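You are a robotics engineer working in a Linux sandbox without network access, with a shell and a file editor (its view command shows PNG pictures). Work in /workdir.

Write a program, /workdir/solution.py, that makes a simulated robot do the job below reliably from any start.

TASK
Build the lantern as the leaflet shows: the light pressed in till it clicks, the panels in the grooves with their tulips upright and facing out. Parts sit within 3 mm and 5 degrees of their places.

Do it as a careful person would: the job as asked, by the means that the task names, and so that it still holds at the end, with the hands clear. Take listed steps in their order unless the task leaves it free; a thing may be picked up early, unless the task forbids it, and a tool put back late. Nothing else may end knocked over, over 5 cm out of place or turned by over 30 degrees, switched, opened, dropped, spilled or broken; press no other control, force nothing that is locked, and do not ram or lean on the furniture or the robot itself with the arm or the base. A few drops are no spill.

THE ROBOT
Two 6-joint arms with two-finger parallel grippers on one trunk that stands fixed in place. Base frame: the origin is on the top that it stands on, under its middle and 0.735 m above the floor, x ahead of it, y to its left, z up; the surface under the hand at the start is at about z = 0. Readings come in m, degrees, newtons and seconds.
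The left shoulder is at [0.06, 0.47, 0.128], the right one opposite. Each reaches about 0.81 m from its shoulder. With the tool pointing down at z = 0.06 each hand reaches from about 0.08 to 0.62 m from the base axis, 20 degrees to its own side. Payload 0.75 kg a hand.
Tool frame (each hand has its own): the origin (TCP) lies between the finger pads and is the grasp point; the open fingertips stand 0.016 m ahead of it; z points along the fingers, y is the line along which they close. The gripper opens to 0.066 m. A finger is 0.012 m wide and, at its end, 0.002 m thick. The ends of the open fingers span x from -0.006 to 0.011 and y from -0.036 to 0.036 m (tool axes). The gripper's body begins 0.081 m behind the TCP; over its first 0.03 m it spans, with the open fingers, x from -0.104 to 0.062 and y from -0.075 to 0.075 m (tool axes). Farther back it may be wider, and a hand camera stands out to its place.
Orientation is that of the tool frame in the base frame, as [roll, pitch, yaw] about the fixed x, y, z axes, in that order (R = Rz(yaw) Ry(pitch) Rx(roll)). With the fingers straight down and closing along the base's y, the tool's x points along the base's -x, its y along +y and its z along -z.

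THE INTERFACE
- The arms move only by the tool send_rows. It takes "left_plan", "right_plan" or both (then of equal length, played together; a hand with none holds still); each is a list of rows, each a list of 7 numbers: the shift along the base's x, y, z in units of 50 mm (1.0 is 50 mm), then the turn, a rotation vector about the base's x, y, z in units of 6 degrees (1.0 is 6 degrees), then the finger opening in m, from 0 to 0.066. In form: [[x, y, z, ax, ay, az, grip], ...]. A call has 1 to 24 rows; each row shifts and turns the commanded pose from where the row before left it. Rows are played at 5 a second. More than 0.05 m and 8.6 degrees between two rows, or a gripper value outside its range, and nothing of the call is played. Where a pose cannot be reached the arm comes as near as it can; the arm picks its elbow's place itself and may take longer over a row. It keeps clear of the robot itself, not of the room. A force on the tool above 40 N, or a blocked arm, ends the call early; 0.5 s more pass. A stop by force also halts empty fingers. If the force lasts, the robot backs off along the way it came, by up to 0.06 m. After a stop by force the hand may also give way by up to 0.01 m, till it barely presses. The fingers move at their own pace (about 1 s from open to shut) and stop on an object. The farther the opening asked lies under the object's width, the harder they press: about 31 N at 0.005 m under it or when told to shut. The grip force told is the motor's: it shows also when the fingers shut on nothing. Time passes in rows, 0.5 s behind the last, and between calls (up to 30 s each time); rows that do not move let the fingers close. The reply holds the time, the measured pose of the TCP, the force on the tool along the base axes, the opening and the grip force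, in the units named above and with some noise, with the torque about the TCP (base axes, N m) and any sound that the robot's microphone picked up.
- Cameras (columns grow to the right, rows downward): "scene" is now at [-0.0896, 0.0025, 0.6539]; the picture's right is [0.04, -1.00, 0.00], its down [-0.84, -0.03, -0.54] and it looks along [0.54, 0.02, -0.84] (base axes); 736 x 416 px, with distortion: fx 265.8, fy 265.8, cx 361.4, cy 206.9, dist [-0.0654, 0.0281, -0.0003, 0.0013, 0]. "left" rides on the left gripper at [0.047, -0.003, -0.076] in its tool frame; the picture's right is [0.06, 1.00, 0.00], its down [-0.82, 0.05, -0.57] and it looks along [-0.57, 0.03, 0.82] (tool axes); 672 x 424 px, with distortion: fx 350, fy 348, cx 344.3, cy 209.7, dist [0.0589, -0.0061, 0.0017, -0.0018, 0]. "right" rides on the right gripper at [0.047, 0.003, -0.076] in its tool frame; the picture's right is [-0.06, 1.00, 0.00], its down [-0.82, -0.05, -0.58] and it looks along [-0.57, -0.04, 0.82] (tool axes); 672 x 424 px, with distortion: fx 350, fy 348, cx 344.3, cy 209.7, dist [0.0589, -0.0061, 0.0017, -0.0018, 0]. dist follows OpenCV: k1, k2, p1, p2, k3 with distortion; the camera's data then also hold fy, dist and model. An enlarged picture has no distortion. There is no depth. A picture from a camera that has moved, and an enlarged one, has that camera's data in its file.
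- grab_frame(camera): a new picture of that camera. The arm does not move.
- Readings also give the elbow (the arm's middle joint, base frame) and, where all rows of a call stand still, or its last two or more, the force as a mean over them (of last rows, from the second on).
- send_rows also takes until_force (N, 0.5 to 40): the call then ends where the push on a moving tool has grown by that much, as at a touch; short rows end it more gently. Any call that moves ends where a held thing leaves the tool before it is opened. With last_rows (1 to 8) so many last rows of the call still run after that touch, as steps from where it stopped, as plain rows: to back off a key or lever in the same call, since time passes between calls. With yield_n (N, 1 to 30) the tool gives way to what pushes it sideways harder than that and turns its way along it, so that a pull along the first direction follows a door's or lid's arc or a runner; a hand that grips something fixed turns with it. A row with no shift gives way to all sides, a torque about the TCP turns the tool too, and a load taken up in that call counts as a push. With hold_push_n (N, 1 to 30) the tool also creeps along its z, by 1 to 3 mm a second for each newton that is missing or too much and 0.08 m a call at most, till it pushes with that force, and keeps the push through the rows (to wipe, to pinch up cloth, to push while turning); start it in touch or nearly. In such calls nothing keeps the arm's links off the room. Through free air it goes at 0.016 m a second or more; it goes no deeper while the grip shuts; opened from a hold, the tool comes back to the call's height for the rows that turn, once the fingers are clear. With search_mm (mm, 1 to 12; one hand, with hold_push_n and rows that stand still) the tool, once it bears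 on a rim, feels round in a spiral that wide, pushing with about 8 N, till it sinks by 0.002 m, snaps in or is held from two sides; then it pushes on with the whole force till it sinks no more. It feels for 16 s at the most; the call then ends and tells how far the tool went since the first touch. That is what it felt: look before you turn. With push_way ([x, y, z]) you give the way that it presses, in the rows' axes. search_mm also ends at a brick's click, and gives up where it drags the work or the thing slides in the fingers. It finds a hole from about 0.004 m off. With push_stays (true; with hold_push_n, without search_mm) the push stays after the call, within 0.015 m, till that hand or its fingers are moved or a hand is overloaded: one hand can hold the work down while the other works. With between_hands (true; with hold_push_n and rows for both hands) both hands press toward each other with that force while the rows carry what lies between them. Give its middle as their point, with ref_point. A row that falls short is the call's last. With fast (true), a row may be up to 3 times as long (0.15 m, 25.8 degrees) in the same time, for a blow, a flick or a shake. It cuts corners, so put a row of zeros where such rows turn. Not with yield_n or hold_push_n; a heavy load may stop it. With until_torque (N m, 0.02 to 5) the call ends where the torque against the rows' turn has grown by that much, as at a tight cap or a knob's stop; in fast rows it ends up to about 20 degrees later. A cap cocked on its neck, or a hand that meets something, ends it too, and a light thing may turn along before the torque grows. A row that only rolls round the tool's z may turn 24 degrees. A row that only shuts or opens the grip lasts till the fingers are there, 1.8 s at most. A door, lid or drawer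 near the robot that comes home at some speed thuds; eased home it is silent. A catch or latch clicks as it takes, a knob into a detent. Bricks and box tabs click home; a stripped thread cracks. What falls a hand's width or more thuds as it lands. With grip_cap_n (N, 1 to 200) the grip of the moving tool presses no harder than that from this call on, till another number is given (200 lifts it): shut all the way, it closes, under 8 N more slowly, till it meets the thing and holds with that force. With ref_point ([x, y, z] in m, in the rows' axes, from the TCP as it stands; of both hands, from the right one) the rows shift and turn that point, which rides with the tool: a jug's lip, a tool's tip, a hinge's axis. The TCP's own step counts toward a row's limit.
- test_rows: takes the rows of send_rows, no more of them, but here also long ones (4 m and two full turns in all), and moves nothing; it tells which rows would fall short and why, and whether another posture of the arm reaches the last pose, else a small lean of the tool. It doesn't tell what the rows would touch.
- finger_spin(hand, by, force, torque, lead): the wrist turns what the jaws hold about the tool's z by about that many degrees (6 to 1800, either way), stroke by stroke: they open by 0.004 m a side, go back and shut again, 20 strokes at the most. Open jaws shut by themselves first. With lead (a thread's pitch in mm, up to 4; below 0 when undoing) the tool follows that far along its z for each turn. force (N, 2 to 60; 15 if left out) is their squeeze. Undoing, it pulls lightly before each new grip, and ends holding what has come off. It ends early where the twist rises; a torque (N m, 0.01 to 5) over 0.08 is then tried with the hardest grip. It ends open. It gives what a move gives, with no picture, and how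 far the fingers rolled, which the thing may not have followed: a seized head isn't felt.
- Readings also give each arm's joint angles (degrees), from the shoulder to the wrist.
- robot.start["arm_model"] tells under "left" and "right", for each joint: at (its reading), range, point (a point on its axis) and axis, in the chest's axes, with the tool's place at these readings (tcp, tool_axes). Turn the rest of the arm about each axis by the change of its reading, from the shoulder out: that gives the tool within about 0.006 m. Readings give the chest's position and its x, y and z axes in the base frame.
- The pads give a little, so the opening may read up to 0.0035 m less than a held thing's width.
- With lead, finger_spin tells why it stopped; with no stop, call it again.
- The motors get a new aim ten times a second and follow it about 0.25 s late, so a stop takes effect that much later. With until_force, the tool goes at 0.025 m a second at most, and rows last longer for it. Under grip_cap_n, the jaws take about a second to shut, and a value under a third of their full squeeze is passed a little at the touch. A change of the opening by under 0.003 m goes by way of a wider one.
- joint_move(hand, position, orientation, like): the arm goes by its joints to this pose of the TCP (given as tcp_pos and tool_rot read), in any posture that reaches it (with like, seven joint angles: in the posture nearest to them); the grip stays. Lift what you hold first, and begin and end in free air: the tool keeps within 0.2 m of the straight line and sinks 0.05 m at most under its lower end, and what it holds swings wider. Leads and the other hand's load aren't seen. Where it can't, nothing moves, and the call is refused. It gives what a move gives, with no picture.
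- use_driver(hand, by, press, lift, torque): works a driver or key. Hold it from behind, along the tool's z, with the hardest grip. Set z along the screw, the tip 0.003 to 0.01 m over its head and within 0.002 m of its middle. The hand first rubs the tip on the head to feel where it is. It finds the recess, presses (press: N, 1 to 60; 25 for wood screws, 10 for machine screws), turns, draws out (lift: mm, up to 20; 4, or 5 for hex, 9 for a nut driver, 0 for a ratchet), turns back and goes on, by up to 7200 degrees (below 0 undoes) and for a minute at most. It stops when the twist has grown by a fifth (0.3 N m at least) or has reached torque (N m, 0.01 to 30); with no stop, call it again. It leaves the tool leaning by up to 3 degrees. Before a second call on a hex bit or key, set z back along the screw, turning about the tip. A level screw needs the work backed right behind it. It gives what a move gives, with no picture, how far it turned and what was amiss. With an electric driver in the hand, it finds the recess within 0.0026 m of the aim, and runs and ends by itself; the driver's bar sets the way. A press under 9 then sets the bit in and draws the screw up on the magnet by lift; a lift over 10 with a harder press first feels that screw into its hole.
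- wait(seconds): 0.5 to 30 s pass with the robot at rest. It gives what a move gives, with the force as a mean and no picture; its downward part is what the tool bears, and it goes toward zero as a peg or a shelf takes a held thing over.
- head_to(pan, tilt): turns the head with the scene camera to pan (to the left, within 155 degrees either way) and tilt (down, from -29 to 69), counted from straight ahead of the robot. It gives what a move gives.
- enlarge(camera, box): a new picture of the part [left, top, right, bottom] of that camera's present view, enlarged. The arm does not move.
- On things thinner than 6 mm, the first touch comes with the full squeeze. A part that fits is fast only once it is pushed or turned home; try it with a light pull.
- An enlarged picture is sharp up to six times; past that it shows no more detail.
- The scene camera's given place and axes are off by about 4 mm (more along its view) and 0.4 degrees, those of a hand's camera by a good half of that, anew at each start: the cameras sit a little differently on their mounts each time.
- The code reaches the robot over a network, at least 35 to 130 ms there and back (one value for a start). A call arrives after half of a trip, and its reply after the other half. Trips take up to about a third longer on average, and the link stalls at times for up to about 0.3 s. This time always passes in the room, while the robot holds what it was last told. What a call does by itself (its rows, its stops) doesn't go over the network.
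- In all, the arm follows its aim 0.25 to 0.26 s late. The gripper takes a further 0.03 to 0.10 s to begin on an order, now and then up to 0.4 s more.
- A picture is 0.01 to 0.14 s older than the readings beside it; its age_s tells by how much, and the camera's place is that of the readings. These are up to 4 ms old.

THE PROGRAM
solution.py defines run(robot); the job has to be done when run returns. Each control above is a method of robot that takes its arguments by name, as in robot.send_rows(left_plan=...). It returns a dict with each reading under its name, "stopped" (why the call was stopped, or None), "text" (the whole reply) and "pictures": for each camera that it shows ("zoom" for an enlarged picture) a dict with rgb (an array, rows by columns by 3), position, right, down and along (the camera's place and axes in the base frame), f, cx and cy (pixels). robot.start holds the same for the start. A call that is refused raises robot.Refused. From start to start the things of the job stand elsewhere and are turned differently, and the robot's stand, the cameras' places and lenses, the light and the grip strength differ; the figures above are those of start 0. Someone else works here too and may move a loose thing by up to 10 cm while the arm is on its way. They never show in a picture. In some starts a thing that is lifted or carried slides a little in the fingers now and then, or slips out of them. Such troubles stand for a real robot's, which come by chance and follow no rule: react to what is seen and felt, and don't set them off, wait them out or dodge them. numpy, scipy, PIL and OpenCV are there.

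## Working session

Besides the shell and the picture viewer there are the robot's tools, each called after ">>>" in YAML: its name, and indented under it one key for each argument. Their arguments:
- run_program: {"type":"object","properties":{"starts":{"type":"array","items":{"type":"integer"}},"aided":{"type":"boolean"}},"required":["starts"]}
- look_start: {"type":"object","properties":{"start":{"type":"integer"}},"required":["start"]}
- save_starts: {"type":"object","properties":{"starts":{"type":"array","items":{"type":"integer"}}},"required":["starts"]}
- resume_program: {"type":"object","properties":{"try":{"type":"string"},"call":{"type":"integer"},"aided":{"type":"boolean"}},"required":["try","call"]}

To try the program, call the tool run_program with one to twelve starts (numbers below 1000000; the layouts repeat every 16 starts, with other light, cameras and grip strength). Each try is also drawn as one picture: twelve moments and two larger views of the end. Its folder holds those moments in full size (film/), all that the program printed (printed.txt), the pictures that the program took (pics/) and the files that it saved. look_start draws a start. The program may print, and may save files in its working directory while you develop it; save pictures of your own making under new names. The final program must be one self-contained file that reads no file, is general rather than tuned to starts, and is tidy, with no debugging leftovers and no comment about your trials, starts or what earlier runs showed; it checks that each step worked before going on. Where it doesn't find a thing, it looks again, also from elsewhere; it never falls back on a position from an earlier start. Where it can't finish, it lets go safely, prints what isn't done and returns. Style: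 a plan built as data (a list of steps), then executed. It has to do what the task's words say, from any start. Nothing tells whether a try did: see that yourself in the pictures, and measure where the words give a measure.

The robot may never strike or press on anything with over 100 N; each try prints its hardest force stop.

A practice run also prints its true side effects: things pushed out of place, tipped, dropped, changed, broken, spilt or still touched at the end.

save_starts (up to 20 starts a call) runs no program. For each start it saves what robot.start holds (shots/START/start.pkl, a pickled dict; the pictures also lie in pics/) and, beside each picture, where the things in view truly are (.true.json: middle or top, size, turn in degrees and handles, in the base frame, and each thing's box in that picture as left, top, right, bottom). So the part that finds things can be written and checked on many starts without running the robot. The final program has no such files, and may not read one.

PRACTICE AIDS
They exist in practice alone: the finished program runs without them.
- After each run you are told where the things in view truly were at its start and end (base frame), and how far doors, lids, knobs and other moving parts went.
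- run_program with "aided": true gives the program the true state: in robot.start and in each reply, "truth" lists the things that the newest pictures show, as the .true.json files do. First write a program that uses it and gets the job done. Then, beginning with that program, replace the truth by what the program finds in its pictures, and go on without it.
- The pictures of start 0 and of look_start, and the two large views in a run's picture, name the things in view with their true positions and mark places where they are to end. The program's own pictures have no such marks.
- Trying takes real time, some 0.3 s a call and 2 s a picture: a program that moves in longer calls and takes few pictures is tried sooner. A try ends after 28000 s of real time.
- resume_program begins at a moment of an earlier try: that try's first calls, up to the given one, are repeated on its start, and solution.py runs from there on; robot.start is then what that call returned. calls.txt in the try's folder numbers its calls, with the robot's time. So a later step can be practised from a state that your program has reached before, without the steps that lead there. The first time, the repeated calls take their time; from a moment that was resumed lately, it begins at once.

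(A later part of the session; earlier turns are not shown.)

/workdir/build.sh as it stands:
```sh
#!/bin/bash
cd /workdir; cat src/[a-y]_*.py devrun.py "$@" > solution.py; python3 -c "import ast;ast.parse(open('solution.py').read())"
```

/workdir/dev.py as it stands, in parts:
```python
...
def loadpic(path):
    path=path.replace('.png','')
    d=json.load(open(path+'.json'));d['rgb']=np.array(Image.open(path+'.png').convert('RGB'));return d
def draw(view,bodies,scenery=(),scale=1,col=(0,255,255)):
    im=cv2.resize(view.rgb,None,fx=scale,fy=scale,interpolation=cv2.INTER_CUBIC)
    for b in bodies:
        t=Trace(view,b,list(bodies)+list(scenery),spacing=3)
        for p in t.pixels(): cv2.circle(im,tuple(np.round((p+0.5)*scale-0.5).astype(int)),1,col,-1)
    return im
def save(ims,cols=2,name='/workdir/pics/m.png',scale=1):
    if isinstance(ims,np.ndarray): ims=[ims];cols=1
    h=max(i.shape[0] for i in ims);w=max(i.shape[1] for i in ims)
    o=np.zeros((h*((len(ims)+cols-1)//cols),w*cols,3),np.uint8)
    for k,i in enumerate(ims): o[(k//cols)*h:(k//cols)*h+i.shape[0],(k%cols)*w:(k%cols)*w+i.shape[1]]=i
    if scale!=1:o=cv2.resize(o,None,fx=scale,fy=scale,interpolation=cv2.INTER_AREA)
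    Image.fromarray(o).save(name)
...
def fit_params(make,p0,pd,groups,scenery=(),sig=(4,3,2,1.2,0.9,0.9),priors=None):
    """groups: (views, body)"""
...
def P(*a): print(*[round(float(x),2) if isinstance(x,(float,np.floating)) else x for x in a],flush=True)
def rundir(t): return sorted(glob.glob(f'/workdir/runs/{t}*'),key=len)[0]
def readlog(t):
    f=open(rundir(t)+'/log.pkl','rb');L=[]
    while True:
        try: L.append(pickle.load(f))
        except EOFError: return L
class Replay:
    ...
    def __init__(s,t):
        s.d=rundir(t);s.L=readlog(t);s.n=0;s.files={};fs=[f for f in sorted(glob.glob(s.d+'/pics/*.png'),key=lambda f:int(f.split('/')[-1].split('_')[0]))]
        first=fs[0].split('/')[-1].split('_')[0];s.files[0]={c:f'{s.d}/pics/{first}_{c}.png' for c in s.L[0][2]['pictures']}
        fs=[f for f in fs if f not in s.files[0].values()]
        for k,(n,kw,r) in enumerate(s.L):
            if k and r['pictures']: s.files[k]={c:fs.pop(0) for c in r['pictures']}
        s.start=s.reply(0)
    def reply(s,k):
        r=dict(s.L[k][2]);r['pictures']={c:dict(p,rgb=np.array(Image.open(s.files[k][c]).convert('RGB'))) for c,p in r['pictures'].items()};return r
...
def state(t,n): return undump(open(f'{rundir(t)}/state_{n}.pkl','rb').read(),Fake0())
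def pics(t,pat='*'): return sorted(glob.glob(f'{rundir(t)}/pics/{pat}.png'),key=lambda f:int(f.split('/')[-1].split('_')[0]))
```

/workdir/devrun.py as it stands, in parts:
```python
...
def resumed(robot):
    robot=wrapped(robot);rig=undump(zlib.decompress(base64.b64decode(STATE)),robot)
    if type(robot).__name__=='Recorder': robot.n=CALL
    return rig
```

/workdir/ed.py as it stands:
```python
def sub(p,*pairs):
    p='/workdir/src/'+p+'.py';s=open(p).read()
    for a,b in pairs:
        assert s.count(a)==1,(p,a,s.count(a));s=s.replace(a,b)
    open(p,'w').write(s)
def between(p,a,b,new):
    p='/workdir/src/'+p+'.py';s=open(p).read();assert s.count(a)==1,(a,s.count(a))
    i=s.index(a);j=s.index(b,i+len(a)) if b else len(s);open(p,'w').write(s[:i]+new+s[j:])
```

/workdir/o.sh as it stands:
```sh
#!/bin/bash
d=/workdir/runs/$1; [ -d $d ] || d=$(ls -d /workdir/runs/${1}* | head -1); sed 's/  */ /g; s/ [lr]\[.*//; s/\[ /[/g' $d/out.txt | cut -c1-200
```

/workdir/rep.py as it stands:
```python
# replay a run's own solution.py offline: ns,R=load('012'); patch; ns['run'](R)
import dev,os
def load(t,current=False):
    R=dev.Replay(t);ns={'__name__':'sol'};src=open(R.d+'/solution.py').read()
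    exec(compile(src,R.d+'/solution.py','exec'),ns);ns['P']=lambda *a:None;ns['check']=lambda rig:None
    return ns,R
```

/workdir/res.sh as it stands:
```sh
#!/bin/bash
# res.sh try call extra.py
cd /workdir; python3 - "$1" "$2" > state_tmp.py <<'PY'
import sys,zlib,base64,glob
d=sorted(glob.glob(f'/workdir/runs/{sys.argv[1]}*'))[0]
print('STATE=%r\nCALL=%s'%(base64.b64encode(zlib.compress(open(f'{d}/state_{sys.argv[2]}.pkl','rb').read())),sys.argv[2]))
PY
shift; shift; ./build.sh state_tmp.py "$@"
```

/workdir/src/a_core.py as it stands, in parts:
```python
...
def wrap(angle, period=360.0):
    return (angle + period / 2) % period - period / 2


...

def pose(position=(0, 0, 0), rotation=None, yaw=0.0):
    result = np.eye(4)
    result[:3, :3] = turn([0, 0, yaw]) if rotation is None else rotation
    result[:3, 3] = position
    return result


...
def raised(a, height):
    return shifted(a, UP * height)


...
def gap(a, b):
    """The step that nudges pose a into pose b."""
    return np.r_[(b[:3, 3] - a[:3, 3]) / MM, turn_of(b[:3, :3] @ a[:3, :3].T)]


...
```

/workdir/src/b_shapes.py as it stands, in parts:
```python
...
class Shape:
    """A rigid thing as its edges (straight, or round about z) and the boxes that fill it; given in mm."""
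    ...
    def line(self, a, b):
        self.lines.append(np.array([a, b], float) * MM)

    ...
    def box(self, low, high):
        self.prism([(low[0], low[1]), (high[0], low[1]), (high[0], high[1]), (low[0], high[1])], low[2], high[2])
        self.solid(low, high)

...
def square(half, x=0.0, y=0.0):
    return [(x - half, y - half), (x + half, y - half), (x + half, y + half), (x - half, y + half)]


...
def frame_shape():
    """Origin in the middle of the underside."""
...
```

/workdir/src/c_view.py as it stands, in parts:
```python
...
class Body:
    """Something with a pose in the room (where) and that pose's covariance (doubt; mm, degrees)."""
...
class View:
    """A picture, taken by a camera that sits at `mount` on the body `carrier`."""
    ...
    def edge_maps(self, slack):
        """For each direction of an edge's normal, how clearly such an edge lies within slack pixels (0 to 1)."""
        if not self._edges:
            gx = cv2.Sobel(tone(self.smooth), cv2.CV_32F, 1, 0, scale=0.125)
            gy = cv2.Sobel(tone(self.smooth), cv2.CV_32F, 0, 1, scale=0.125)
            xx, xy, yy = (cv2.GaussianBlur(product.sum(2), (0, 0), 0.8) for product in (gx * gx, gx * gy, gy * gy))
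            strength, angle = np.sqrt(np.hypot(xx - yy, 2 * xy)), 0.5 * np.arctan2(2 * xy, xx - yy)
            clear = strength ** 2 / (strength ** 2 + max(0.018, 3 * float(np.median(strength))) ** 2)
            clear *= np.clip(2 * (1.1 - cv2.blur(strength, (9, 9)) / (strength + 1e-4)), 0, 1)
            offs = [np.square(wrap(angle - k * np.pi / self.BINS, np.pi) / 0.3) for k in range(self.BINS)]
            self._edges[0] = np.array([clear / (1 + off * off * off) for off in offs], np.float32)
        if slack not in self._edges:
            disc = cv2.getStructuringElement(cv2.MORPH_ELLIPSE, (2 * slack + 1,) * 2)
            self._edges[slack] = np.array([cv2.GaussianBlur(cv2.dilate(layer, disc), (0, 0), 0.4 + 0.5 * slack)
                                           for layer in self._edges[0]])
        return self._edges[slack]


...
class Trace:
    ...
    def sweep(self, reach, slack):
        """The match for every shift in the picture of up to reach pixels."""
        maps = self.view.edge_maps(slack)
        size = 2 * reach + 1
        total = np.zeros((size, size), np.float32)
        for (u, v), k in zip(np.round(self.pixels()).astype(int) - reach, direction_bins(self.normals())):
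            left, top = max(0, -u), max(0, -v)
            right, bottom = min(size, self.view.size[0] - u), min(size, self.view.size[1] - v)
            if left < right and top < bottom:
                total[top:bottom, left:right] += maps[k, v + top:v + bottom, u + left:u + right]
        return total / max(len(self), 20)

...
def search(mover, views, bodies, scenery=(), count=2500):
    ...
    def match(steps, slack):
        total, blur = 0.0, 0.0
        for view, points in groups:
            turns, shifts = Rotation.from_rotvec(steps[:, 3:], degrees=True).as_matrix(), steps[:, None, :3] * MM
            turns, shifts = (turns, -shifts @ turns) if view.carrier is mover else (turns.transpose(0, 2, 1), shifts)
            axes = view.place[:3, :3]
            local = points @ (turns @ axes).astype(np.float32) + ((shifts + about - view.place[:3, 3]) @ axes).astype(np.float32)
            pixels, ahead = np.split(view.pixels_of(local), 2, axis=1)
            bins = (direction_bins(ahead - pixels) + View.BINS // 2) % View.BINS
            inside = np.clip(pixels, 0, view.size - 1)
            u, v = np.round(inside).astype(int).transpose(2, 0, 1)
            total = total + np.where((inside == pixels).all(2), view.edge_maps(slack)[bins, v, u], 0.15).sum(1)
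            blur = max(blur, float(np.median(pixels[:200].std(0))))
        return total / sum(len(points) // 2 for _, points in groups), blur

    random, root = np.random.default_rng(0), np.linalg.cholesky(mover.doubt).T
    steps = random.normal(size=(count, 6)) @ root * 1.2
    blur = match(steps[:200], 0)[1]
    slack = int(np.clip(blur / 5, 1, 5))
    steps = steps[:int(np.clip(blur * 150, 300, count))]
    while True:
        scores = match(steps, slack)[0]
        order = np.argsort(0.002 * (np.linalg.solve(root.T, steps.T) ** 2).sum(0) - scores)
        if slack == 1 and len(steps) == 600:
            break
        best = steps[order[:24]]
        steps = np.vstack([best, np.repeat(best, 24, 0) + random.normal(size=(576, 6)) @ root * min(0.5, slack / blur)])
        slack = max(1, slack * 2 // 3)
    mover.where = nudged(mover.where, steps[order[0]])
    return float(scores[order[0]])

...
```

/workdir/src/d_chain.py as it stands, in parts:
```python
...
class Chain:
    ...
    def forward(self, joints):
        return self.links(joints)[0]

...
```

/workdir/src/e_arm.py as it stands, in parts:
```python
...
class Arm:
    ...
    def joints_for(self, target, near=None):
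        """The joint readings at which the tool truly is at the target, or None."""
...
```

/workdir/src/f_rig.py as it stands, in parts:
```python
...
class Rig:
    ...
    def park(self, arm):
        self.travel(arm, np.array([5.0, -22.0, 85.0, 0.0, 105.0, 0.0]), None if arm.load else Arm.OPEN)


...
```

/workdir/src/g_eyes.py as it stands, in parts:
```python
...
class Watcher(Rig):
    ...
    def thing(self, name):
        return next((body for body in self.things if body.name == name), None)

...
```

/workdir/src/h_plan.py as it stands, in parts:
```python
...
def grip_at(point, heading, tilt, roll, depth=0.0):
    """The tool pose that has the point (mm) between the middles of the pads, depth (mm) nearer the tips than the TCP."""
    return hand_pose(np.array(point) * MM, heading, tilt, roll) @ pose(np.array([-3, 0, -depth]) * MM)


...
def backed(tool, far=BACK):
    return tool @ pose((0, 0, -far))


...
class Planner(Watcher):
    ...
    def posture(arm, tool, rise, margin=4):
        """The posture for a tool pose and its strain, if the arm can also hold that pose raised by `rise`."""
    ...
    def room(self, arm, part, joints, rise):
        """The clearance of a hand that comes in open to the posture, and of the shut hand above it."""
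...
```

>>> run_program:
  starts: [33,34,35,37,38,40,46,47]
  aided: true

```text
start 33: the program ran to its end; ended at 479 s after 204 calls; force stops 0; side effects: none; picture: runs/021_start33/film.png
truly, at the start (base frame, m): lantern plinth middle [0.216, -0.025, 0.014], turned -90.0 degrees; grooved post middle [0.161, 0.351, 0.089], turned 0.0 degrees; tulip panel middle [0.164, -0.245, 0.073], turned -90.0 degrees; grooved post middle [0.161, 0.287, 0.089], turned 0.0 degrees; tulip panel middle [0.234, -0.245, 0.073], turned -90.0 degrees; grooved post middle [0.161, 0.223, 0.089], turned -180.0 degrees; tulip panel middle [0.304, -0.245, 0.073], turned -90.0 degrees; grooved post middle [0.161, 0.159, 0.089], turned -90.0 degrees; tulip panel middle [0.374, -0.245, 0.073], turned -90.0 degrees; top frame middle [0.311, 0.255, 0.026], turned -90.0 degrees; lantern lid middle [0.338, -0.457, 0.025], turned 66.0 degrees; puck light middle [0.149, -0.358, 0.023], turned 121.0 degrees; lantern leaflet middle [0.526, 0.065, 0.133], turned -91.0 degrees; post board middle [0.266, 0.255, 0.013], turned -90.0 degrees; panel board middle [0.266, -0.305, 0.013], turned -90.0 degrees
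truly, at the end (base frame, m): lantern plinth middle [0.216, -0.025, 0.014], turned -90.0 degrees; grooved post middle [0.161, 0.351, 0.089], turned 0.0 degrees; tulip panel middle [0.164, -0.244, 0.073], turned -90.0 degrees; grooved post middle [0.161, 0.287, 0.089], turned 0.0 degrees; tulip panel middle [0.234, -0.245, 0.073], turned -90.0 degrees; grooved post middle [0.161, 0.223, 0.089], turned -180.0 degrees; tulip panel middle [0.304, -0.245, 0.073], turned -90.0 degrees; grooved post middle [0.161, 0.159, 0.089], turned -90.0 degrees; tulip panel middle [0.374, -0.245, 0.073], turned -90.0 degrees; top frame middle [0.311, 0.255, 0.026], turned -90.0 degrees; lantern lid middle [0.338, -0.457, 0.025], turned 66.0 degrees; puck light middle [0.149, -0.358, 0.023], turned 121.0 degrees; post board middle [0.266, 0.255, 0.013], turned -90.0 degrees; panel board middle [0.266, -0.305, 0.013], turned -90.0 degrees
lay the light in its recess: the hand does not get round the light
lay the light in its recess: the hand does not get round the light
lay the light in its recess: the hand does not get round the light
lay the light in its recess: the hand does not get round the light
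lay the light in its recess: the hand does not get round the light
lay the light in its recess: the hand does not get round the light

start 34: the program did not end by itself; ended at 90 s after 38 calls; force stops 0; side effects: none; picture: runs/021_start34/film.png
truly, at the start (base frame, m): lantern plinth middle [0.316, -0.075, 0.014], turned -90.0 degrees; grooved post middle [0.261, 0.301, 0.089], turned 0.0 degrees; tulip panel middle [0.264, -0.295, 0.073], turned -90.0 degrees; grooved post middle [0.261, 0.237, 0.089], turned 0.0 degrees; tulip panel middle [0.334, -0.295, 0.073], turned -90.0 degrees; grooved post middle [0.261, 0.173, 0.089], turned 180.0 degrees; tulip panel middle [0.404, -0.295, 0.073], turned -90.0 degrees; grooved post middle [0.261, 0.109, 0.089], turned -90.0 degrees; tulip panel middle [0.474, -0.295, 0.073], turned -90.0 degrees; top frame middle [0.411, 0.205, 0.026], turned -90.0 degrees; lantern lid middle [0.3, -0.497, 0.026], turned 12.0 degrees; puck light middle [0.445, -0.531, 0.014], turned -11.0 degrees; post board middle [0.366, 0.205, 0.013], turned -90.0 degrees; panel board middle [0.366, -0.355, 0.013], turned -90.0 degrees; lantern leaflet middle [0.632, -0.073, 0.133], turned -91.0 degrees
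truly, at the end (base frame, m): lantern plinth middle [0.316, -0.075, 0.014], turned -90.0 degrees; grooved post middle [0.261, 0.301, 0.089], turned 0.0 degrees; tulip panel middle [0.264, -0.295, 0.073], turned -90.0 degrees; grooved post middle [0.261, 0.237, 0.089], turned 0.0 degrees; tulip panel middle [0.334, -0.295, 0.073], turned -90.0 degrees; grooved post middle [0.261, 0.173, 0.089], turned 180.0 degrees; tulip panel middle [0.404, -0.295, 0.073], turned -90.0 degrees; grooved post middle [0.261, 0.109, 0.089], turned -90.0 degrees; tulip panel middle [0.474, -0.295, 0.073], turned -90.0 degrees; top frame middle [0.411, 0.205, 0.026], turned -90.0 degrees; lantern lid middle [0.3, -0.497, 0.026], turned 12.0 degrees; puck light middle [0.445, -0.531, 0.014], turned -11.0 degrees; panel board middle [0.366, -0.355, 0.013], turned -90.0 degrees; post board middle [0.366, 0.205, 0.013], turned -90.0 degrees

start 35: the program ran to its end; ended at 1080 s after 569 calls; force stops 0; side effects: none; picture: runs/021_start35/film.png
truly, at the start (base frame, m): lantern plinth middle [0.316, -0.075, 0.014], turned -90.0 degrees; grooved post middle [0.261, 0.301, 0.089], turned 0.0 degrees; tulip panel middle [0.262, -0.307, 0.073], turned -94.0 degrees; grooved post middle [0.261, 0.237, 0.089], turned 0.0 degrees; tulip panel middle [0.332, -0.312, 0.073], turned -94.0 degrees; grooved post middle [0.261, 0.173, 0.089], turned 180.0 degrees; tulip panel middle [0.402, -0.317, 0.073], turned -94.0 degrees; grooved post middle [0.261, 0.109, 0.089], turned -90.0 degrees; tulip panel middle [0.471, -0.322, 0.073], turned -94.0 degrees; top frame middle [0.411, 0.205, 0.026], turned -90.0 degrees; lantern lid middle [0.495, -0.472, 0.027],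 turned -132.0 degrees; puck light middle [0.307, -0.455, 0.023], turned 41.0 degrees; post board middle [0.366, 0.205, 0.013], turned -90.0 degrees; panel board middle [0.359, -0.374, 0.013], turned -94.0 degrees; lantern leaflet middle [0.632, -0.057, 0.133], turned -89.0 degrees
truly, at the end (base frame, m): lantern plinth middle [0.316, -0.075, 0.014], turned -90.0 degrees; grooved post middle [0.371, -0.13, 0.092], turned 90.0 degrees; tulip panel middle [0.261, -0.075, 0.092], turned -90.0 degrees; grooved post middle [0.261, -0.13, 0.092], turned 0.0 degrees; tulip panel middle [0.315, -0.019, 0.092], turned 180.0 degrees; grooved post middle [0.371, -0.02, 0.092], turned 179.0 degrees; grooved post middle [0.261, -0.02, 0.092], turned -90.0 degrees; tulip panel middle [0.315, -0.13, 0.092], turned 0.0 degrees; top frame middle [0.316, -0.075, 0.163], turned 180.0 degrees; lantern lid middle [0.316, -0.074, 0.178], turned -90.0 degrees; panel board middle [0.359, -0.374, 0.013], turned -94.0 degrees; post board middle [0.366, 0.206, 0.013], turned -90.0 degrees
stand the near right post: the left arm has no free way

start 37: the program did not end by itself; ended at 65 s after 30 calls; force stops 0; side effects: none; picture: runs/021_start37/film.png
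truly, at the start (base frame, m): lantern plinth middle [0.316, -0.075, 0.014], turned -90.0 degrees; grooved post middle [0.261, 0.301, 0.089], turned 0.0 degrees; tulip panel middle [0.259, -0.308, 0.073], turned -89.0 degrees; grooved post middle [0.261, 0.237, 0.089], turned 0.0 degrees; tulip panel middle [0.329, -0.307, 0.073], turned -89.0 degrees; grooved post middle [0.261, 0.173, 0.089], turned 180.0 degrees; tulip panel middle [0.399, -0.306, 0.073], turned -89.0 degrees; grooved post middle [0.261, 0.109, 0.089], turned -90.0 degrees; tulip panel middle [0.469, -0.304, 0.073], turned -89.0 degrees; top frame middle [0.411, 0.205, 0.026], turned -90.0 degrees; lantern lid middle [0.397, -0.539, 0.023], turned -121.0 degrees; puck light middle [0.201, -0.281, 0.02], turned 109.0 degrees; post board middle [0.366, 0.205, 0.013], turned -90.0 degrees; panel board middle [0.362, -0.366, 0.013], turned -89.0 degrees; lantern leaflet middle [0.63, -0.075, 0.133], turned -89.0 degrees
truly, at the end (base frame, m): lantern plinth middle [0.316, -0.075, 0.014], turned -90.0 degrees; grooved post middle [0.261, 0.301, 0.089], turned 0.0 degrees; tulip panel middle [0.259, -0.308, 0.073], turned -89.0 degrees; grooved post middle [0.261, 0.237, 0.089], turned 0.0 degrees; tulip panel middle [0.329, -0.307, 0.073], turned -89.0 degrees; grooved post middle [0.261, 0.173, 0.089], turned 180.0 degrees; tulip panel middle [0.399, -0.306, 0.073], turned -89.0 degrees; grooved post middle [0.261, 0.109, 0.089], turned -90.0 degrees; tulip panel middle [0.469, -0.304, 0.073], turned -89.0 degrees; top frame middle [0.411, 0.205, 0.026], turned -90.0 degrees; lantern lid middle [0.397, -0.539, 0.023], turned -121.0 degrees; puck light middle [0.201, -0.281, 0.02], turned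 109.0 degrees; panel board middle [0.362, -0.366, 0.013], turned -89.0 degrees; post board middle [0.366, 0.205, 0.013], turned -90.0 degrees

start 38: the program ran to its end; ended at 1194 s after 618 calls; force stops 0; side effects: none; picture: runs/021_start38/film.png
truly, at the start (base frame, m): lantern plinth middle [0.316, 0.025, 0.014], turned -90.0 degrees; grooved post middle [0.261, 0.401, 0.089], turned 0.0 degrees; tulip panel middle [0.264, -0.195, 0.073], turned -90.0 degrees; grooved post middle [0.261, 0.337, 0.089], turned 0.0 degrees; tulip panel middle [0.334, -0.195, 0.073], turned -90.0 degrees; grooved post middle [0.261, 0.273, 0.089], turned -180.0 degrees; tulip panel middle [0.404, -0.195, 0.073], turned -90.0 degrees; grooved post middle [0.261, 0.209, 0.089], turned -90.0 degrees; tulip panel middle [0.474, -0.195, 0.073], turned -90.0 degrees; top frame middle [0.411, 0.305, 0.026], turned -90.0 degrees; lantern lid middle [0.527, -0.338, 0.025], turned 151.0 degrees; puck light middle [0.29, -0.384, 0.023], turned 165.0 degrees; panel board middle [0.366, -0.255, 0.013], turned -90.0 degrees; post board middle [0.366, 0.305, 0.013], turned -90.0 degrees; lantern leaflet middle [0.627, 0.031, 0.133], turned -89.0 degrees
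truly, at the end (base frame, m): lantern plinth middle [0.316, 0.025, 0.014], turned -90.0 degrees; grooved post middle [0.371, -0.03, 0.092], turned 90.0 degrees; grooved post middle [0.261, -0.031, 0.092], turned 0.0 degrees; tulip panel middle [0.316, 0.079, 0.092], turned -180.0 degrees; grooved post middle [0.261, 0.079, 0.092], turned -90.0 degrees; tulip panel middle [0.261, 0.024, 0.092], turned -90.0 degrees; grooved post middle [0.371, 0.08, 0.092], turned 179.0 degrees; top frame middle [0.316, 0.025, 0.163], turned -90.0 degrees; lantern lid middle [0.317, 0.025, 0.178], turned 180.0 degrees; post board middle [0.366, 0.305, 0.013], turned -90.0 degrees; panel board middle [0.366, -0.255, 0.013], turned -90.0 degrees
stand the far left post: the left arm has no free way

start 40: the program ran to its end; ended at 959 s after 397 calls; force stops 0; side effects: none; picture: runs/021_start40/film.png
truly, at the start (base frame, m): lantern plinth middle [0.316, 0.025, 0.014], turned -90.0 degrees; grooved post middle [0.261, 0.401, 0.089], turned 0.0 degrees; tulip panel middle [0.26, -0.211, 0.073], turned -89.0 degrees; grooved post middle [0.261, 0.337, 0.089], turned 0.0 degrees; tulip panel middle [0.33, -0.21, 0.073], turned -89.0 degrees; grooved post middle [0.261, 0.273, 0.089], turned 180.0 degrees; tulip panel middle [0.4, -0.209, 0.073], turned -89.0 degrees; grooved post middle [0.261, 0.209, 0.089], turned -90.0 degrees; tulip panel middle [0.47, -0.208, 0.073], turned -89.0 degrees; top frame middle [0.411, 0.305, 0.026], turned -90.0 degrees; lantern lid middle [0.388, -0.34, 0.027], turned -65.0 degrees; panel board middle [0.363, -0.27, 0.013], turned -89.0 degrees; post board middle [0.366, 0.305, 0.013], turned -90.0 degrees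; lantern leaflet middle [0.63, 0.03, 0.133], turned -89.0 degrees
truly, at the end (base frame, m): lantern plinth middle [0.316, 0.025, 0.014], turned -90.0 degrees; grooved post middle [0.261, 0.401, 0.089], turned 0.0 degrees; tulip panel middle [0.26, -0.211, 0.073], turned -89.0 degrees; grooved post middle [0.261, 0.337, 0.089], turned 0.0 degrees; tulip panel middle [0.33, -0.21, 0.073], turned -89.0 degrees; grooved post middle [0.261, 0.273, 0.089], turned 180.0 degrees; tulip panel middle [0.4, -0.209, 0.073], turned -89.0 degrees; grooved post middle [0.261, 0.209, 0.089], turned -90.0 degrees; tulip panel middle [0.47, -0.208, 0.073], turned -89.0 degrees; top frame middle [0.411, 0.305, 0.026], turned -90.0 degrees; lantern lid middle [0.388, -0.34, 0.027], turned -65.0 degrees; puck light middle [0.53, -0.263, 0.019], turned -121.0 degrees; post board middle [0.366, 0.305, 0.013], turned -90.0 degrees; panel board middle [0.363, -0.27, 0.013], turned -89.0 degrees
find the parts: the light is nowhere to be seen
find the parts: the light is nowhere to be seen
find the parts: the light is nowhere to be seen
find the parts: the light is nowhere to be seen
find the parts: the light is nowhere to be seen
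find the parts: the light is nowhere to be seen

start 46: the program ran to its end; ended at 1008 s after 539 calls; force stops 0; side effects: none; picture: runs/021_start46/film.png
truly, at the start (base frame, m): lantern plinth middle [0.316, -0.075, 0.014], turned -90.0 degrees; grooved post middle [0.261, 0.301, 0.089], turned 0.0 degrees; tulip panel middle [0.264, -0.295, 0.073], turned -90.0 degrees; grooved post middle [0.261, 0.237, 0.089], turned 0.0 degrees; tulip panel middle [0.334, -0.295, 0.073], turned -90.0 degrees; grooved post middle [0.261, 0.173, 0.089], turned -180.0 degrees; tulip panel middle [0.404, -0.295, 0.073], turned -90.0 degrees; grooved post middle [0.261, 0.109, 0.089], turned -90.0 degrees; tulip panel middle [0.474, -0.295, 0.073], turned -90.0 degrees; top frame middle [0.411, 0.205, 0.026], turned -90.0 degrees; lantern lid middle [0.285, -0.477, 0.027], turned -99.0 degrees; puck light middle [0.616, -0.369, 0.014], turned 5.0 degrees; post board middle [0.366, 0.205, 0.013], turned -90.0 degrees; panel board middle [0.366, -0.355, 0.013], turned -90.0 degrees; lantern leaflet middle [0.634, -0.075, 0.133], turned -90.0 degrees
truly, at the end (base frame, m): lantern plinth middle [0.316, -0.075, 0.014], turned -90.0 degrees; grooved post middle [0.371, -0.13, 0.092], turned 90.0 degrees; tulip panel middle [0.315, -0.02, 0.092], turned -180.0 degrees; grooved post middle [0.261, -0.13, 0.092], turned 0.0 degrees; tulip panel middle [0.261, -0.075, 0.092], turned -90.0 degrees; grooved post middle [0.371, -0.02, 0.092], turned -180.0 degrees; grooved post middle [0.261, -0.02, 0.092], turned -90.0 degrees; tulip panel middle [0.316, -0.13, 0.092], turned 0.0 degrees; top frame middle [0.316, -0.074, 0.163], turned -180.0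 degrees; lantern lid middle [0.316, -0.074, 0.178], turned 0.0 degrees; panel board middle [0.366, -0.355, 0.013], turned -90.0 degrees; post board middle [0.366, 0.206, 0.013], turned -90.0 degrees

start 47: the program ran to its end; ended at 1256 s after 676 calls; force stops 0; side effects: none; picture: runs/021_start47/film.png
truly, at the start (base frame, m): lantern plinth middle [0.316, 0.025, 0.014], turned -90.0 degrees; grooved post middle [0.261, 0.401, 0.089], turned 0.0 degrees; tulip panel middle [0.267, -0.199, 0.073], turned -95.0 degrees; grooved post middle [0.261, 0.337, 0.089], turned 0.0 degrees; tulip panel middle [0.336, -0.205, 0.073], turned -95.0 degrees; grooved post middle [0.261, 0.273, 0.089], turned 180.0 degrees; tulip panel middle [0.406, -0.211, 0.073], turned -95.0 degrees; grooved post middle [0.261, 0.209, 0.089], turned -90.0 degrees; tulip panel middle [0.476, -0.217, 0.073], turned -95.0 degrees; top frame middle [0.411, 0.305, 0.026], turned -90.0 degrees; lantern lid middle [0.312, -0.369, 0.027], turned 8.0 degrees; puck light middle [0.193, -0.308, 0.019], turned 52.0 degrees; panel board middle [0.363, -0.268, 0.013], turned -95.0 degrees; lantern leaflet middle [0.632, -0.025, 0.133], turned -90.0 degrees; post board middle [0.366, 0.305, 0.013], turned -90.0 degrees
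truly, at the end (base frame, m): lantern plinth middle [0.316, 0.025, 0.014], turned -90.0 degrees; grooved post middle [0.371, -0.03, 0.092], turned 90.0 degrees; grooved post middle [0.261, -0.03, 0.092], turned 0.0 degrees; tulip panel middle [0.317, 0.08, 0.092], turned 180.0 degrees; grooved post middle [0.261, 0.08, 0.092], turned -90.0 degrees; tulip panel middle [0.261, 0.026, 0.092], turned -90.0 degrees; grooved post middle [0.371, 0.08, 0.092], turned 180.0 degrees; top frame middle [0.317, 0.025, 0.163], turned -90.0 degrees; lantern lid middle [0.317, 0.026, 0.178], turned 90.0 degrees; post board middle [0.367, 0.304, 0.013], turned -90.0 degrees; panel board middle [0.363, -0.268, 0.013], turned -95.0 degrees
stand the far left post: the left arm has no free way
set the frame on the pegs: the hand does not get round the frame
set the frame on the pegs: the hand does not get round the frame
set the frame on the pegs: the hand does not get round the frame
```

```bash
cd /workdir; cat > s.sh <<'E'
#!/bin/bash
for d in /workdir/runs/$1*; do b=$(basename $d); echo "== $b stabs $(grep -c stab $d/out.txt) last: $(grep STEP $d/out.txt | tail -1)"; /workdir/o.sh $b | grep -E "^(TROUBLE|GIVE|ALL|[A-Za-z]*Error)" | cut -c1-170; done
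E
chmod +x s.sh; ./s.sh 021
```

```text
== 021_start33 stabs 0 last: STEP lay the light in its recess
TROUBLE 57 lay the light in its recess the hand does not get round the light
TROUBLE 86 lay the light in its recess the hand does not get round the light
TROUBLE 115 lay the light in its recess the hand does not get round the light
TROUBLE 144 lay the light in its recess the hand does not get round the light
TROUBLE 172 lay the light in its recess the hand does not get round the light
TROUBLE 201 lay the light in its recess the hand does not get round the light
GIVE UP
== 021_start34 stabs 0 last: STEP find the parts
== 021_start35 stabs 13 last: STEP check the lantern
TROUBLE 133 stand the near right post the left arm has no free way
ALL DONE
== 021_start37 stabs 0 last: STEP find the parts
== 021_start38 stabs 13 last: STEP check the lantern
TROUBLE 181 stand the far left post the left arm has no free way
ALL DONE
== 021_start40 stabs 0 last: STEP find the parts
TROUBLE 90 find the parts the light is nowhere to be seen
TROUBLE 157 find the parts the light is nowhere to be seen
TROUBLE 216 find the parts the light is nowhere to be seen
TROUBLE 274 find the parts the light is nowhere to be seen
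TROUBLE 338 find the parts the light is nowhere to be seen
TROUBLE 396 find the parts the light is nowhere to be seen
GIVE UP
== 021_start46 stabs 12 last: STEP check the lantern
ALL DONE
== 021_start47 stabs 14 last: STEP check the lantern
TROUBLE 206 stand the far left post the left arm has no free way
TROUBLE 553 set the frame on the pegs the hand does not get round the frame
TROUBLE 570 set the frame on the pegs the hand does not get round the frame
TROUBLE 587 set the frame on the pegs the hand does not get round the frame
ALL DONE
```

```bash
cd /workdir && ls runs/021_start34; cat runs/021_start34/printed.txt | tail -5; tail -2 runs/021_start34/calls.txt; ./o.sh 021_start34 | tail -2 | cut -c1-100; free -m; cat /sys/fs/cgroup/memory.max /sys/fs/cgroup/memory.events /sys/fs/cgroup/memory.peak 2>&1; dmesg 2>/dev/null | tail -3; nproc
cat > t18.py <<'E'
import rep,resource,sys
ns,R=rep.load(sys.argv[1]);ns['LAST']=2
try: ns['run'](R)
except SystemExit as e: print(e)
print(R.n,resource.getrusage(resource.RUSAGE_SELF).ru_maxrss/1024)
E
python3 t18.py 021_start34
python3 - <<'E'
from dev import *
t0=None
for s in (33,34,35,37,38,40,46,47):
    L=readlog(f'021_start{s}');w=np.array([r['wall'] for n,k,r in L[1:]]);t0=t0 or w[0,0]
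    print(s,round(w[0,0]-t0),round(w[-1,1]-t0),round((w[:,1]-w[:,0]).sum()))
E
```

```text
calls.txt
film
film.png
log.pkl
o015.jpg
o016.jpg
o017.jpg
o026.jpg
o027.jpg
o036.jpg
o037.jpg
out.txt
pics
printed.txt
solution.py
37 80.2 s enlarge
38 89.5 s send_rows
 obs 36 panel 0.91 [0.3 -0.3 -0. -0. -0.5 0.1] panel 0.85 [0. -0.3 0.1 0.1 -0.2 0.1] panel 0.87 [-0.
 obs 37 panel 0.93 [0.3 -0.2 0.1 -0. -0.1 -0. ] panel 0.87 [0.2 -0. 0.2 0. -0.1 0. ] panel 0.87 [-0.
               total        used        free      shared  buff/cache   available
Mem:            3984         326        3282          13         604        3658
Swap:              0           0           0
cat: /sys/fs/cgroup/memory.max: No such file or directory
cat: /sys/fs/cgroup/memory.events: No such file or directory
cat: /sys/fs/cgroup/memory.peak: No such file or directory
2
diverged at 38: send_rows
38 650.23046875
33 0 1362 1113
34 -35 259 119
35 -2 2270 1875
37 -38 111 98
38 -3 2429 1654
40 -35 1787 1483
46 -3 2165 1804
47 -38 2544 2150
```

```bash
cd /workdir && python3 - <<'E'
from ed import *
sub('c_view',("within slack pixels (0 to 1).","within slack pixels (0 to 255)."),
("""            offs = [np.square(wrap(angle - k * np.pi / self.BINS, np.pi) / 0.3) for k in range(self.BINS)]
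            self._edges[0] = np.array([clear / (1 + off * off * off) for off in offs], np.float32)
""","""            offs = (np.square(wrap(angle - k * np.pi / self.BINS, np.pi) / 0.3) for k in range(self.BINS))
            self._edges[0] = np.array([(255 * clear / (1 + off * off * off)).astype(np.uint8) for off in offs])
"""),
("return total / max(len(self), 20)","return total / 255 / max(len(self), 20)"),
("view.edge_maps(slack)[bins, v, u], 0.15)","view.edge_maps(slack)[bins, v, u] / 255, 0.15)"),
("        scores = match(steps, slack)[0]\n","        scores = np.concatenate([match(steps[first:first + 600], slack)[0] for first in range(0, len(steps), 600)])\n"))
E
./o.sh 021_start33 | grep -E "take|trim|obs.*light" | head -14 | cut -c1-110; ./o.sh 021_start47 | grep -A60 "STEP set" | grep -E "take|trim|obs.*frame" | head -16| cut -c1-110;  ./o.sh 021_start35 | grep -B6 TROUBLE | cut -c1-110;./o.sh 021_start38 | grep -B6 TROUBLE | cut -c1-110; ./o.sh 021_start40 | grep light | head -8 | cut -c1-100
```

```text
 obs 17 light 0.91 [1.3 -2.4 -3.9 -0.2 -0.3 0. ] 0.3s
 obs 45 light 0.88 [-1.2 1.7 3.1 -0. 0.3 0. ]
take light right 2.96 [62. -21. 152. -8. 57. -39.] [71. 36. 70. -0. 83. -5.]
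 obs 50 light 0.85 [0.3 -0.3 -0.1 -0.8 -0.2 -0. ]
 trim 52 [-0.6 4.3 20.1] -> [-0.5 4. 18.8] [0.1 -0.2 -0. ] 5
 obs 64 light 0.89 [0.1 -0.2 -0.5 0.6 -0. 0. ] 0.2s
take light right 2.51 [63. -20. 152. -8. 57. -38.] [70. 36. 71. 2. 83. 8.]
 obs 79 light 0.85 [-0. 0.1 0.1 0.7 -0.2 -0. ]
 trim 81 [1.4 6.6 18.6] -> [1.5 6. 17.9] [0.4 -0.5 -0.1] 5
 obs 93 light 0.89 [0. -0.2 -0.5 0.3 0.1 0. ] 0.3s
take light right 3.28 [63. -21. 153. -8. 56. -38.] [71. 36. 71. -0. 83. -5.]
 obs 108 light 0.85 [0. 0.1 -0.1 0.3 -0. -0. ]
 trim 110 [2.4 6. 15.7] -> [3.2 5.5 15.1] [0.7 -0.6 -0.1] 5
 obs 122 light 0.89 [-0. -0.2 -0.4 0.1 0.2 0. ] 0.3s
take frame left 1.25 [18. 14. 111. -2. 56. 17.] [57. 23. 70. -2. 89. 56.]
 obs 546 frame 0.92 [0.2 0.2 -0.3 -0. -0.1 -0.1]
 trim 548 [1.2 -1. 5.4] -> [1.3 -1.1 5.6] [0.4 -0.3 -0.1] 5
 obs 559 frame 0.94 [0.1 -0.1 0.1 -0. 0.1 0. ] 0.4s
take frame left 1.31 [18. 14. 112. -2. 56. 17.] [57. 23. 70. -2. 89. 55.]
 obs 563 frame 0.93 [0.2 -0.1 0.1 -0. 0. -0. ]
 trim 565 [0.7 -1. 5.6] -> [0.9 -0.9 5.6] [0.1 -0.1 -0. ] 5
 obs 576 frame 0.94 [0.2 -0.1 0. 0. 0. 0. ] 0.3s
take frame left 1.29 [18. 14. 112. -2. 56. 17.] [57. 23. 69. -2. 89. 55.]
 obs 580 frame 0.93 [0.4 -0. -0.1 0. -0. -0. ]
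 trim 582 [1.7 -0.3 5.3] -> [2.1 -0.4 5.4] [-0.1 -0.3 -0. ] 5
 obs 593 frame 0.95 [-0. -0.1 0.1 0. 0. 0. ] 0.3s
take frame left 1.31 [18. 14. 111. -2. 56. 17.] [57. 23. 69. -2. 89. 55.]
 obs 597 frame 0.93 [0.1 -0.1 0. -0. -0. 0. ]
 trim 599 [0.4 1.5 1.5] -> [0. 1.1 1. ] [-0.4 -0. 0.2] 5
 obs 608 frame 0.93 [0.3 0.4 -0.1 0.1 0.1 -0.1]
 push -1.0 [-0.2 0.4 0.2 -0. 0.3 0.3] [-0.1 2.2 5.3]
 obs 132 post 0.88 [-0. 0.2 0.7 0.1 -0. -0. ]
 DONE [0. 0.1 0.7 0.1 -0. -0. ] heard: snap
state 132
STEP stand the near right post
take post left 1.87 [23. -14. 144. 62. 47. -106.] [66. 33. 77. 34. 31. -44.]
TROUBLE 133 stand the near right post the left arm has no free way
 push -1.0 [-0.1 0.6 -0.2 0.3 -0.1 -0.1] [0.6 -0.7 3.6]
 obs 180 post 0.80 [-0.1 -0. 0.3 0. 0.1 -0.1]
 DONE [-0.1 0. 0.4 -0. 0.1 -0.1] heard: snap
state 180
STEP stand the far left post
take post left 1.45 [65. 30. 87. -22. 110. -24.] [69. 22. 100. -63. 56. -75.]
TROUBLE 181 stand the far left post the left arm has no free way
 obs 50 light 0.66 [0.1 0.2 -0.4 0.2 0.7 -0. ]
 obs 58 light 0.65 [1.7 1.2 -1.7 -0.2 0.2 -0. ]
 obs 72 light 0.62 [-2.9 0. 1.8 0.3 1.7 -0. ]
 obs 81 light 0.65 [0.4 0.6 0.7 1.5 2.8 0. ]
TROUBLE 90 find the parts the light is nowhere to be seen
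 obs 117 light 0.67 [0.2 0.2 -1. 0.3 0.5 -0. ]
 obs 125 light 0.69 [0.4 0.8 -0.4 0.1 0.6 0. ]
 obs 139 light 0.61 [-2.8 0.2 1.6 0.8 1.7 0. ]
```

```bash
cd /workdir && python3 - <<'E'
from dev import *
for t,ns in(('021_start33',(52,53,57)),('021_start47',(548,553))):
    L=readlog(t)
    for n in ns:
        r=L[n][2];print(n,[l for l in r['text'].splitlines() if not l.startswith(('left_','right_','chest','head','t:'))][:3],r['left_force'],r['right_force'])
ims=[np.array(Image.open(f)) for f in('runs/021_start40/o050.jpg','runs/021_start47/o546.jpg','runs/021_start33/o050.jpg','runs/021_start40/o072.jpg')]
save(ims,2,scale=.6)
E
```

```text
52 ["right hand out of reach, approached as far as the arm can: row 2 (row 2: the arm would meet the robot's body; short by 0.006 m and 0.0 degrees)", "right joints allow a turn about the tool's z of: [80.0, 0.0]"] [-0.2, 0.3, -0.7] [0.2, 1.4, 3.3]
53 ["right hand out of reach, approached as far as the arm can: row 1 (row 1: the arm would meet the robot's body; short by 0.005 m and 1.0 degrees)", "right joints allow a turn about the tool's z of: [80.0, 0.0]"] [0.4, -0.2, 0.3] [-1.4, 1.3, 2.6]
57 ["right joints allow a turn about the tool's z of: [90.0, 0.0]"] [0.8, 0.2, 0.3] [1.0, 1.7, -1.4]
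548 ["left joints allow a turn about the tool's z of: [190.0, -150.0]"] [-3.4, 0.4, 14.1] [-0.7, -0.1, -2.0]
553 ["left joints allow a turn about the tool's z of: [190.0, -150.0]"] [-7.7, 1.2, 10.5] [0.8, -0.8, -1.7]
```

View /workdir/pics/m.png

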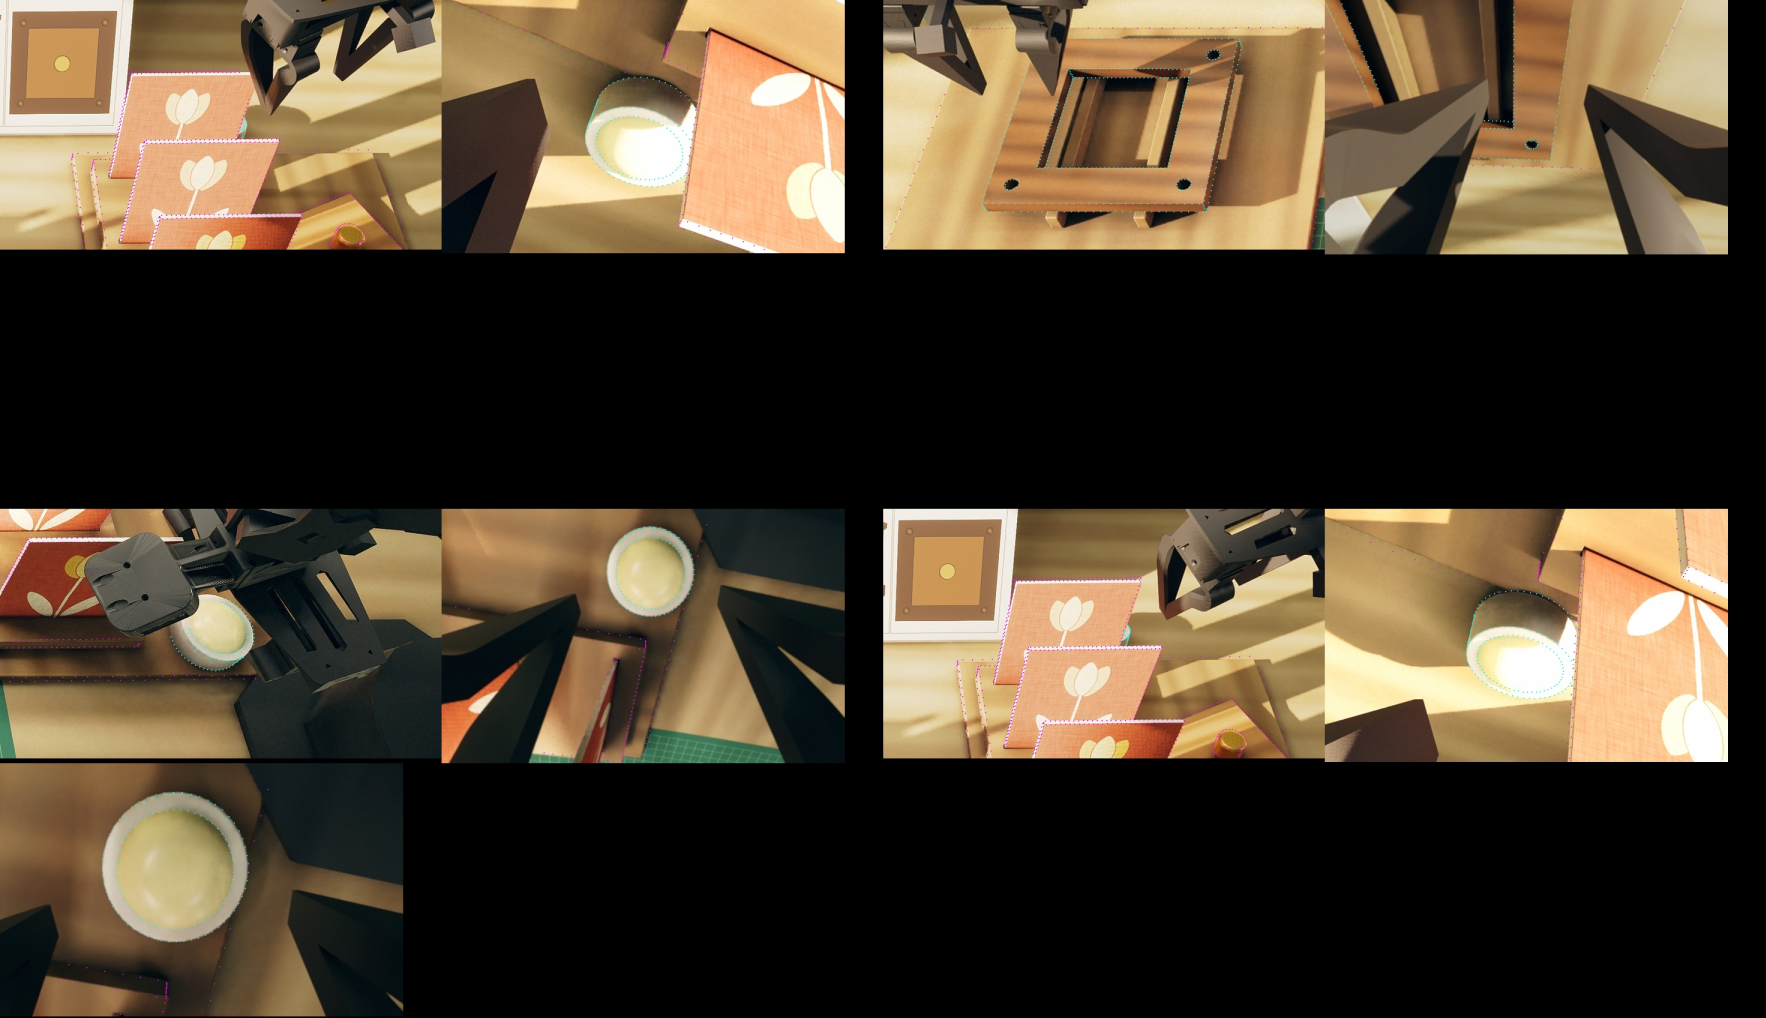

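```bash
cd /workdir && cat > t19.py <<'E'
from dev import *
def mk(x0,x1,a,b):
    s=Shape();s.box((-145,-135,0),(145,135,9));s.box((-122,-120,9),(-88,120,25))
    for k in(1,-1): s.box((x0,min(k*a,k*b),9),(x1,max(k*a,k*b),21))
    return s
rig=state('021_start47',676) if glob.glob(rundir('021_start47')+'/state_676*') else None
v=View(loadpic(pics('021_start47','*zoom')[-1]),rig.head)
R=Replay('021_start47');vs=[]
for n in range(600,676):
    for c,p in R.L[n][2]['pictures'].items():
        if abs(p['position'][2]-rig.head.where[2,3])<.02 and p['position'][0]<0: vs.append(View(R.reply(n)['pictures'][c],rig.head))
b=rig.thing('post board');fr=Body('frame',frame_shape(),b.where@pose((.045,0,.021)))
vs=[View(R.reply(n)['pictures']['zoom'],rig.head,blockers=[fr]) for n in (559,576)]
p,e=fit_params(mk,[-40,130,24,34],[8,8,4,4],[(vs,b)],sig=(8,6,4,3,2,1.2,.9));print(p,e)
b.shape=mk(*p);save(draw(vs[0],[b]))
E
python3 t19.py; ls runs/021_start33/state* | head -20 | xargs -n1 basename | tr '\n' ' '
cat > e2.py <<'E'
def run(robot):
    rig=resumed(robot);part=rig.thing('light');arm=rig.arms[1];rig.park(arm);k=0
    for h in range(0,360,15):
      for t in (0,10,20,30,42,55):
        for r in (0,180):
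          g=grip_at((0,0,13),h,t,r,12);q,s=rig.posture(arm,part.where@g,.03)
          if q is None: continue
          c=rig.room(arm,part,q,.03)
          if c<-0.002: continue
          up=arm.joints_for(raised(part.where@g,.2),q)
          if up is None: continue
          ps=[arm.chain.forward(j) for j in [*np.linspace(arm.aim,up,8),arm.line(q,backed(part.where@g))[-1],q]]
          rows=[[*(gap(a,b)/[50,50,50,6,6,6]).tolist(),.066] for a,b in zip(ps,ps[1:])]
          rep=rig.robot.test_rows(right_plan=rows);P(h,t,r,round(c*1000,1),q.round(),rep['text'][:400].replace('\n',' | '))
    P(rep.keys())
E
./res.sh 021_start33 45 e2.py
```

```text
[-39.52 126.61  24.46  33.85] [0.27 0.28 0.09 0.15]
state_115.pkl state_144.pkl state_172.pkl state_45.pkl state_57.pkl state_86.pkl 
```

View /workdir/pics/m.png

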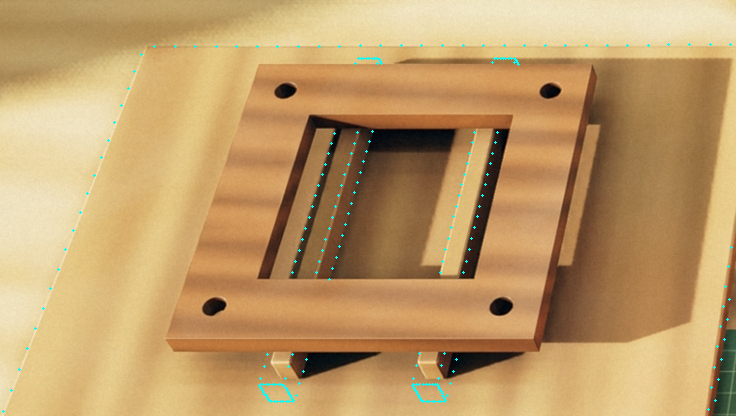

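```bash
cd /workdir && sed -i 's/\[-40,130,24,34\],\[8,8,4,4\]/[-30,120,26,34],[3,1,2,2]/; s/sig=(8,6,4,3,/sig=(4,3,/' t19.py && python3 t19.py
```

```text
[-29.87 120.    24.48  34.31] [0.23 1.   0.07 0.12]
```

>>> resume_program:
  try: "021_start33"
  call: 45
  aided: true

```text
start 33: the program ran to its end; ended at 123 s after 76 calls; force stops 0; side effects: none; picture: runs/022_start33/film.png
truly, at the start (base frame, m): lantern plinth middle [0.216, -0.025, 0.014], turned -90.0 degrees; grooved post middle [0.161, 0.351, 0.089], turned 0.0 degrees; tulip panel middle [0.164, -0.245, 0.073], turned -90.0 degrees; grooved post middle [0.161, 0.287, 0.089], turned 0.0 degrees; tulip panel middle [0.234, -0.245, 0.073], turned -90.0 degrees; grooved post middle [0.161, 0.223, 0.089], turned -180.0 degrees; tulip panel middle [0.304, -0.245, 0.073], turned -90.0 degrees; grooved post middle [0.161, 0.159, 0.089], turned -90.0 degrees; tulip panel middle [0.374, -0.245, 0.073], turned -90.0 degrees; top frame middle [0.311, 0.255, 0.026], turned -90.0 degrees; lantern lid middle [0.338, -0.457, 0.025], turned 66.0 degrees; puck light middle [0.149, -0.358, 0.023], turned 121.0 degrees; lantern leaflet middle [0.526, 0.065, 0.133], turned -91.0 degrees; post board middle [0.266, 0.255, 0.013], turned -90.0 degrees; panel board middle [0.266, -0.305, 0.013], turned -90.0 degrees
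truly, at the end (base frame, m): lantern plinth middle [0.216, -0.025, 0.014], turned -90.0 degrees; grooved post middle [0.161, 0.351, 0.089], turned 0.0 degrees; tulip panel middle [0.164, -0.245, 0.073], turned -90.0 degrees; grooved post middle [0.161, 0.287, 0.089], turned 0.0 degrees; tulip panel middle [0.234, -0.245, 0.073], turned -90.0 degrees; grooved post middle [0.161, 0.223, 0.089], turned -180.0 degrees; tulip panel middle [0.304, -0.245, 0.073], turned -90.0 degrees; grooved post middle [0.161, 0.159, 0.089], turned -90.0 degrees; tulip panel middle [0.374, -0.245, 0.073], turned -90.0 degrees; top frame middle [0.311, 0.255, 0.026], turned -90.0 degrees; lantern lid middle [0.338, -0.457, 0.025], turned 66.0 degrees; puck light middle [0.149, -0.358, 0.023], turned 121.0 degrees; panel board middle [0.266, -0.305, 0.013], turned -90.0 degrees; post board middle [0.266, 0.255, 0.013], turned -90.0 degrees
```

```bash
cd /workdir && wc -l runs/022*/out.txt; sed 's/  */ /g' runs/022*/out.txt | head -3;  sed 's/  */ /g' runs/022*/out.txt | tail -1
```

```text
76 runs/022_start33/out.txt
135 55 0 -0.4 [ -2. 5. 150. 36. 74. -164.] right hand would fall short: row 8, 9 (row 8: the arm would meet the robot's body; short by 0.047 m and 0.0 degrees; no clear posture reaches the last pose from here)
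135 55 180 -1.7 [ -4. 7. 150. 35. 73. 14.] right hand would fall short: row 8, 9 (row 8: the arm would meet the robot's body; short by 0.047 m and 0.0 degrees; no clear posture reaches the last pose from here)
150 10 0 -1.6 [ 40. -26. 156. 12. 54. -118.] right hand would fall short: row 8, 9 (row 8: the arm would meet the robot's body; short by 0.026 m and 0.0 degrees; no clear posture reaches the last pose from here)
dict_keys(['stopped', 'text', 'right hand would fall short', 'truth', 'pictures'])
```

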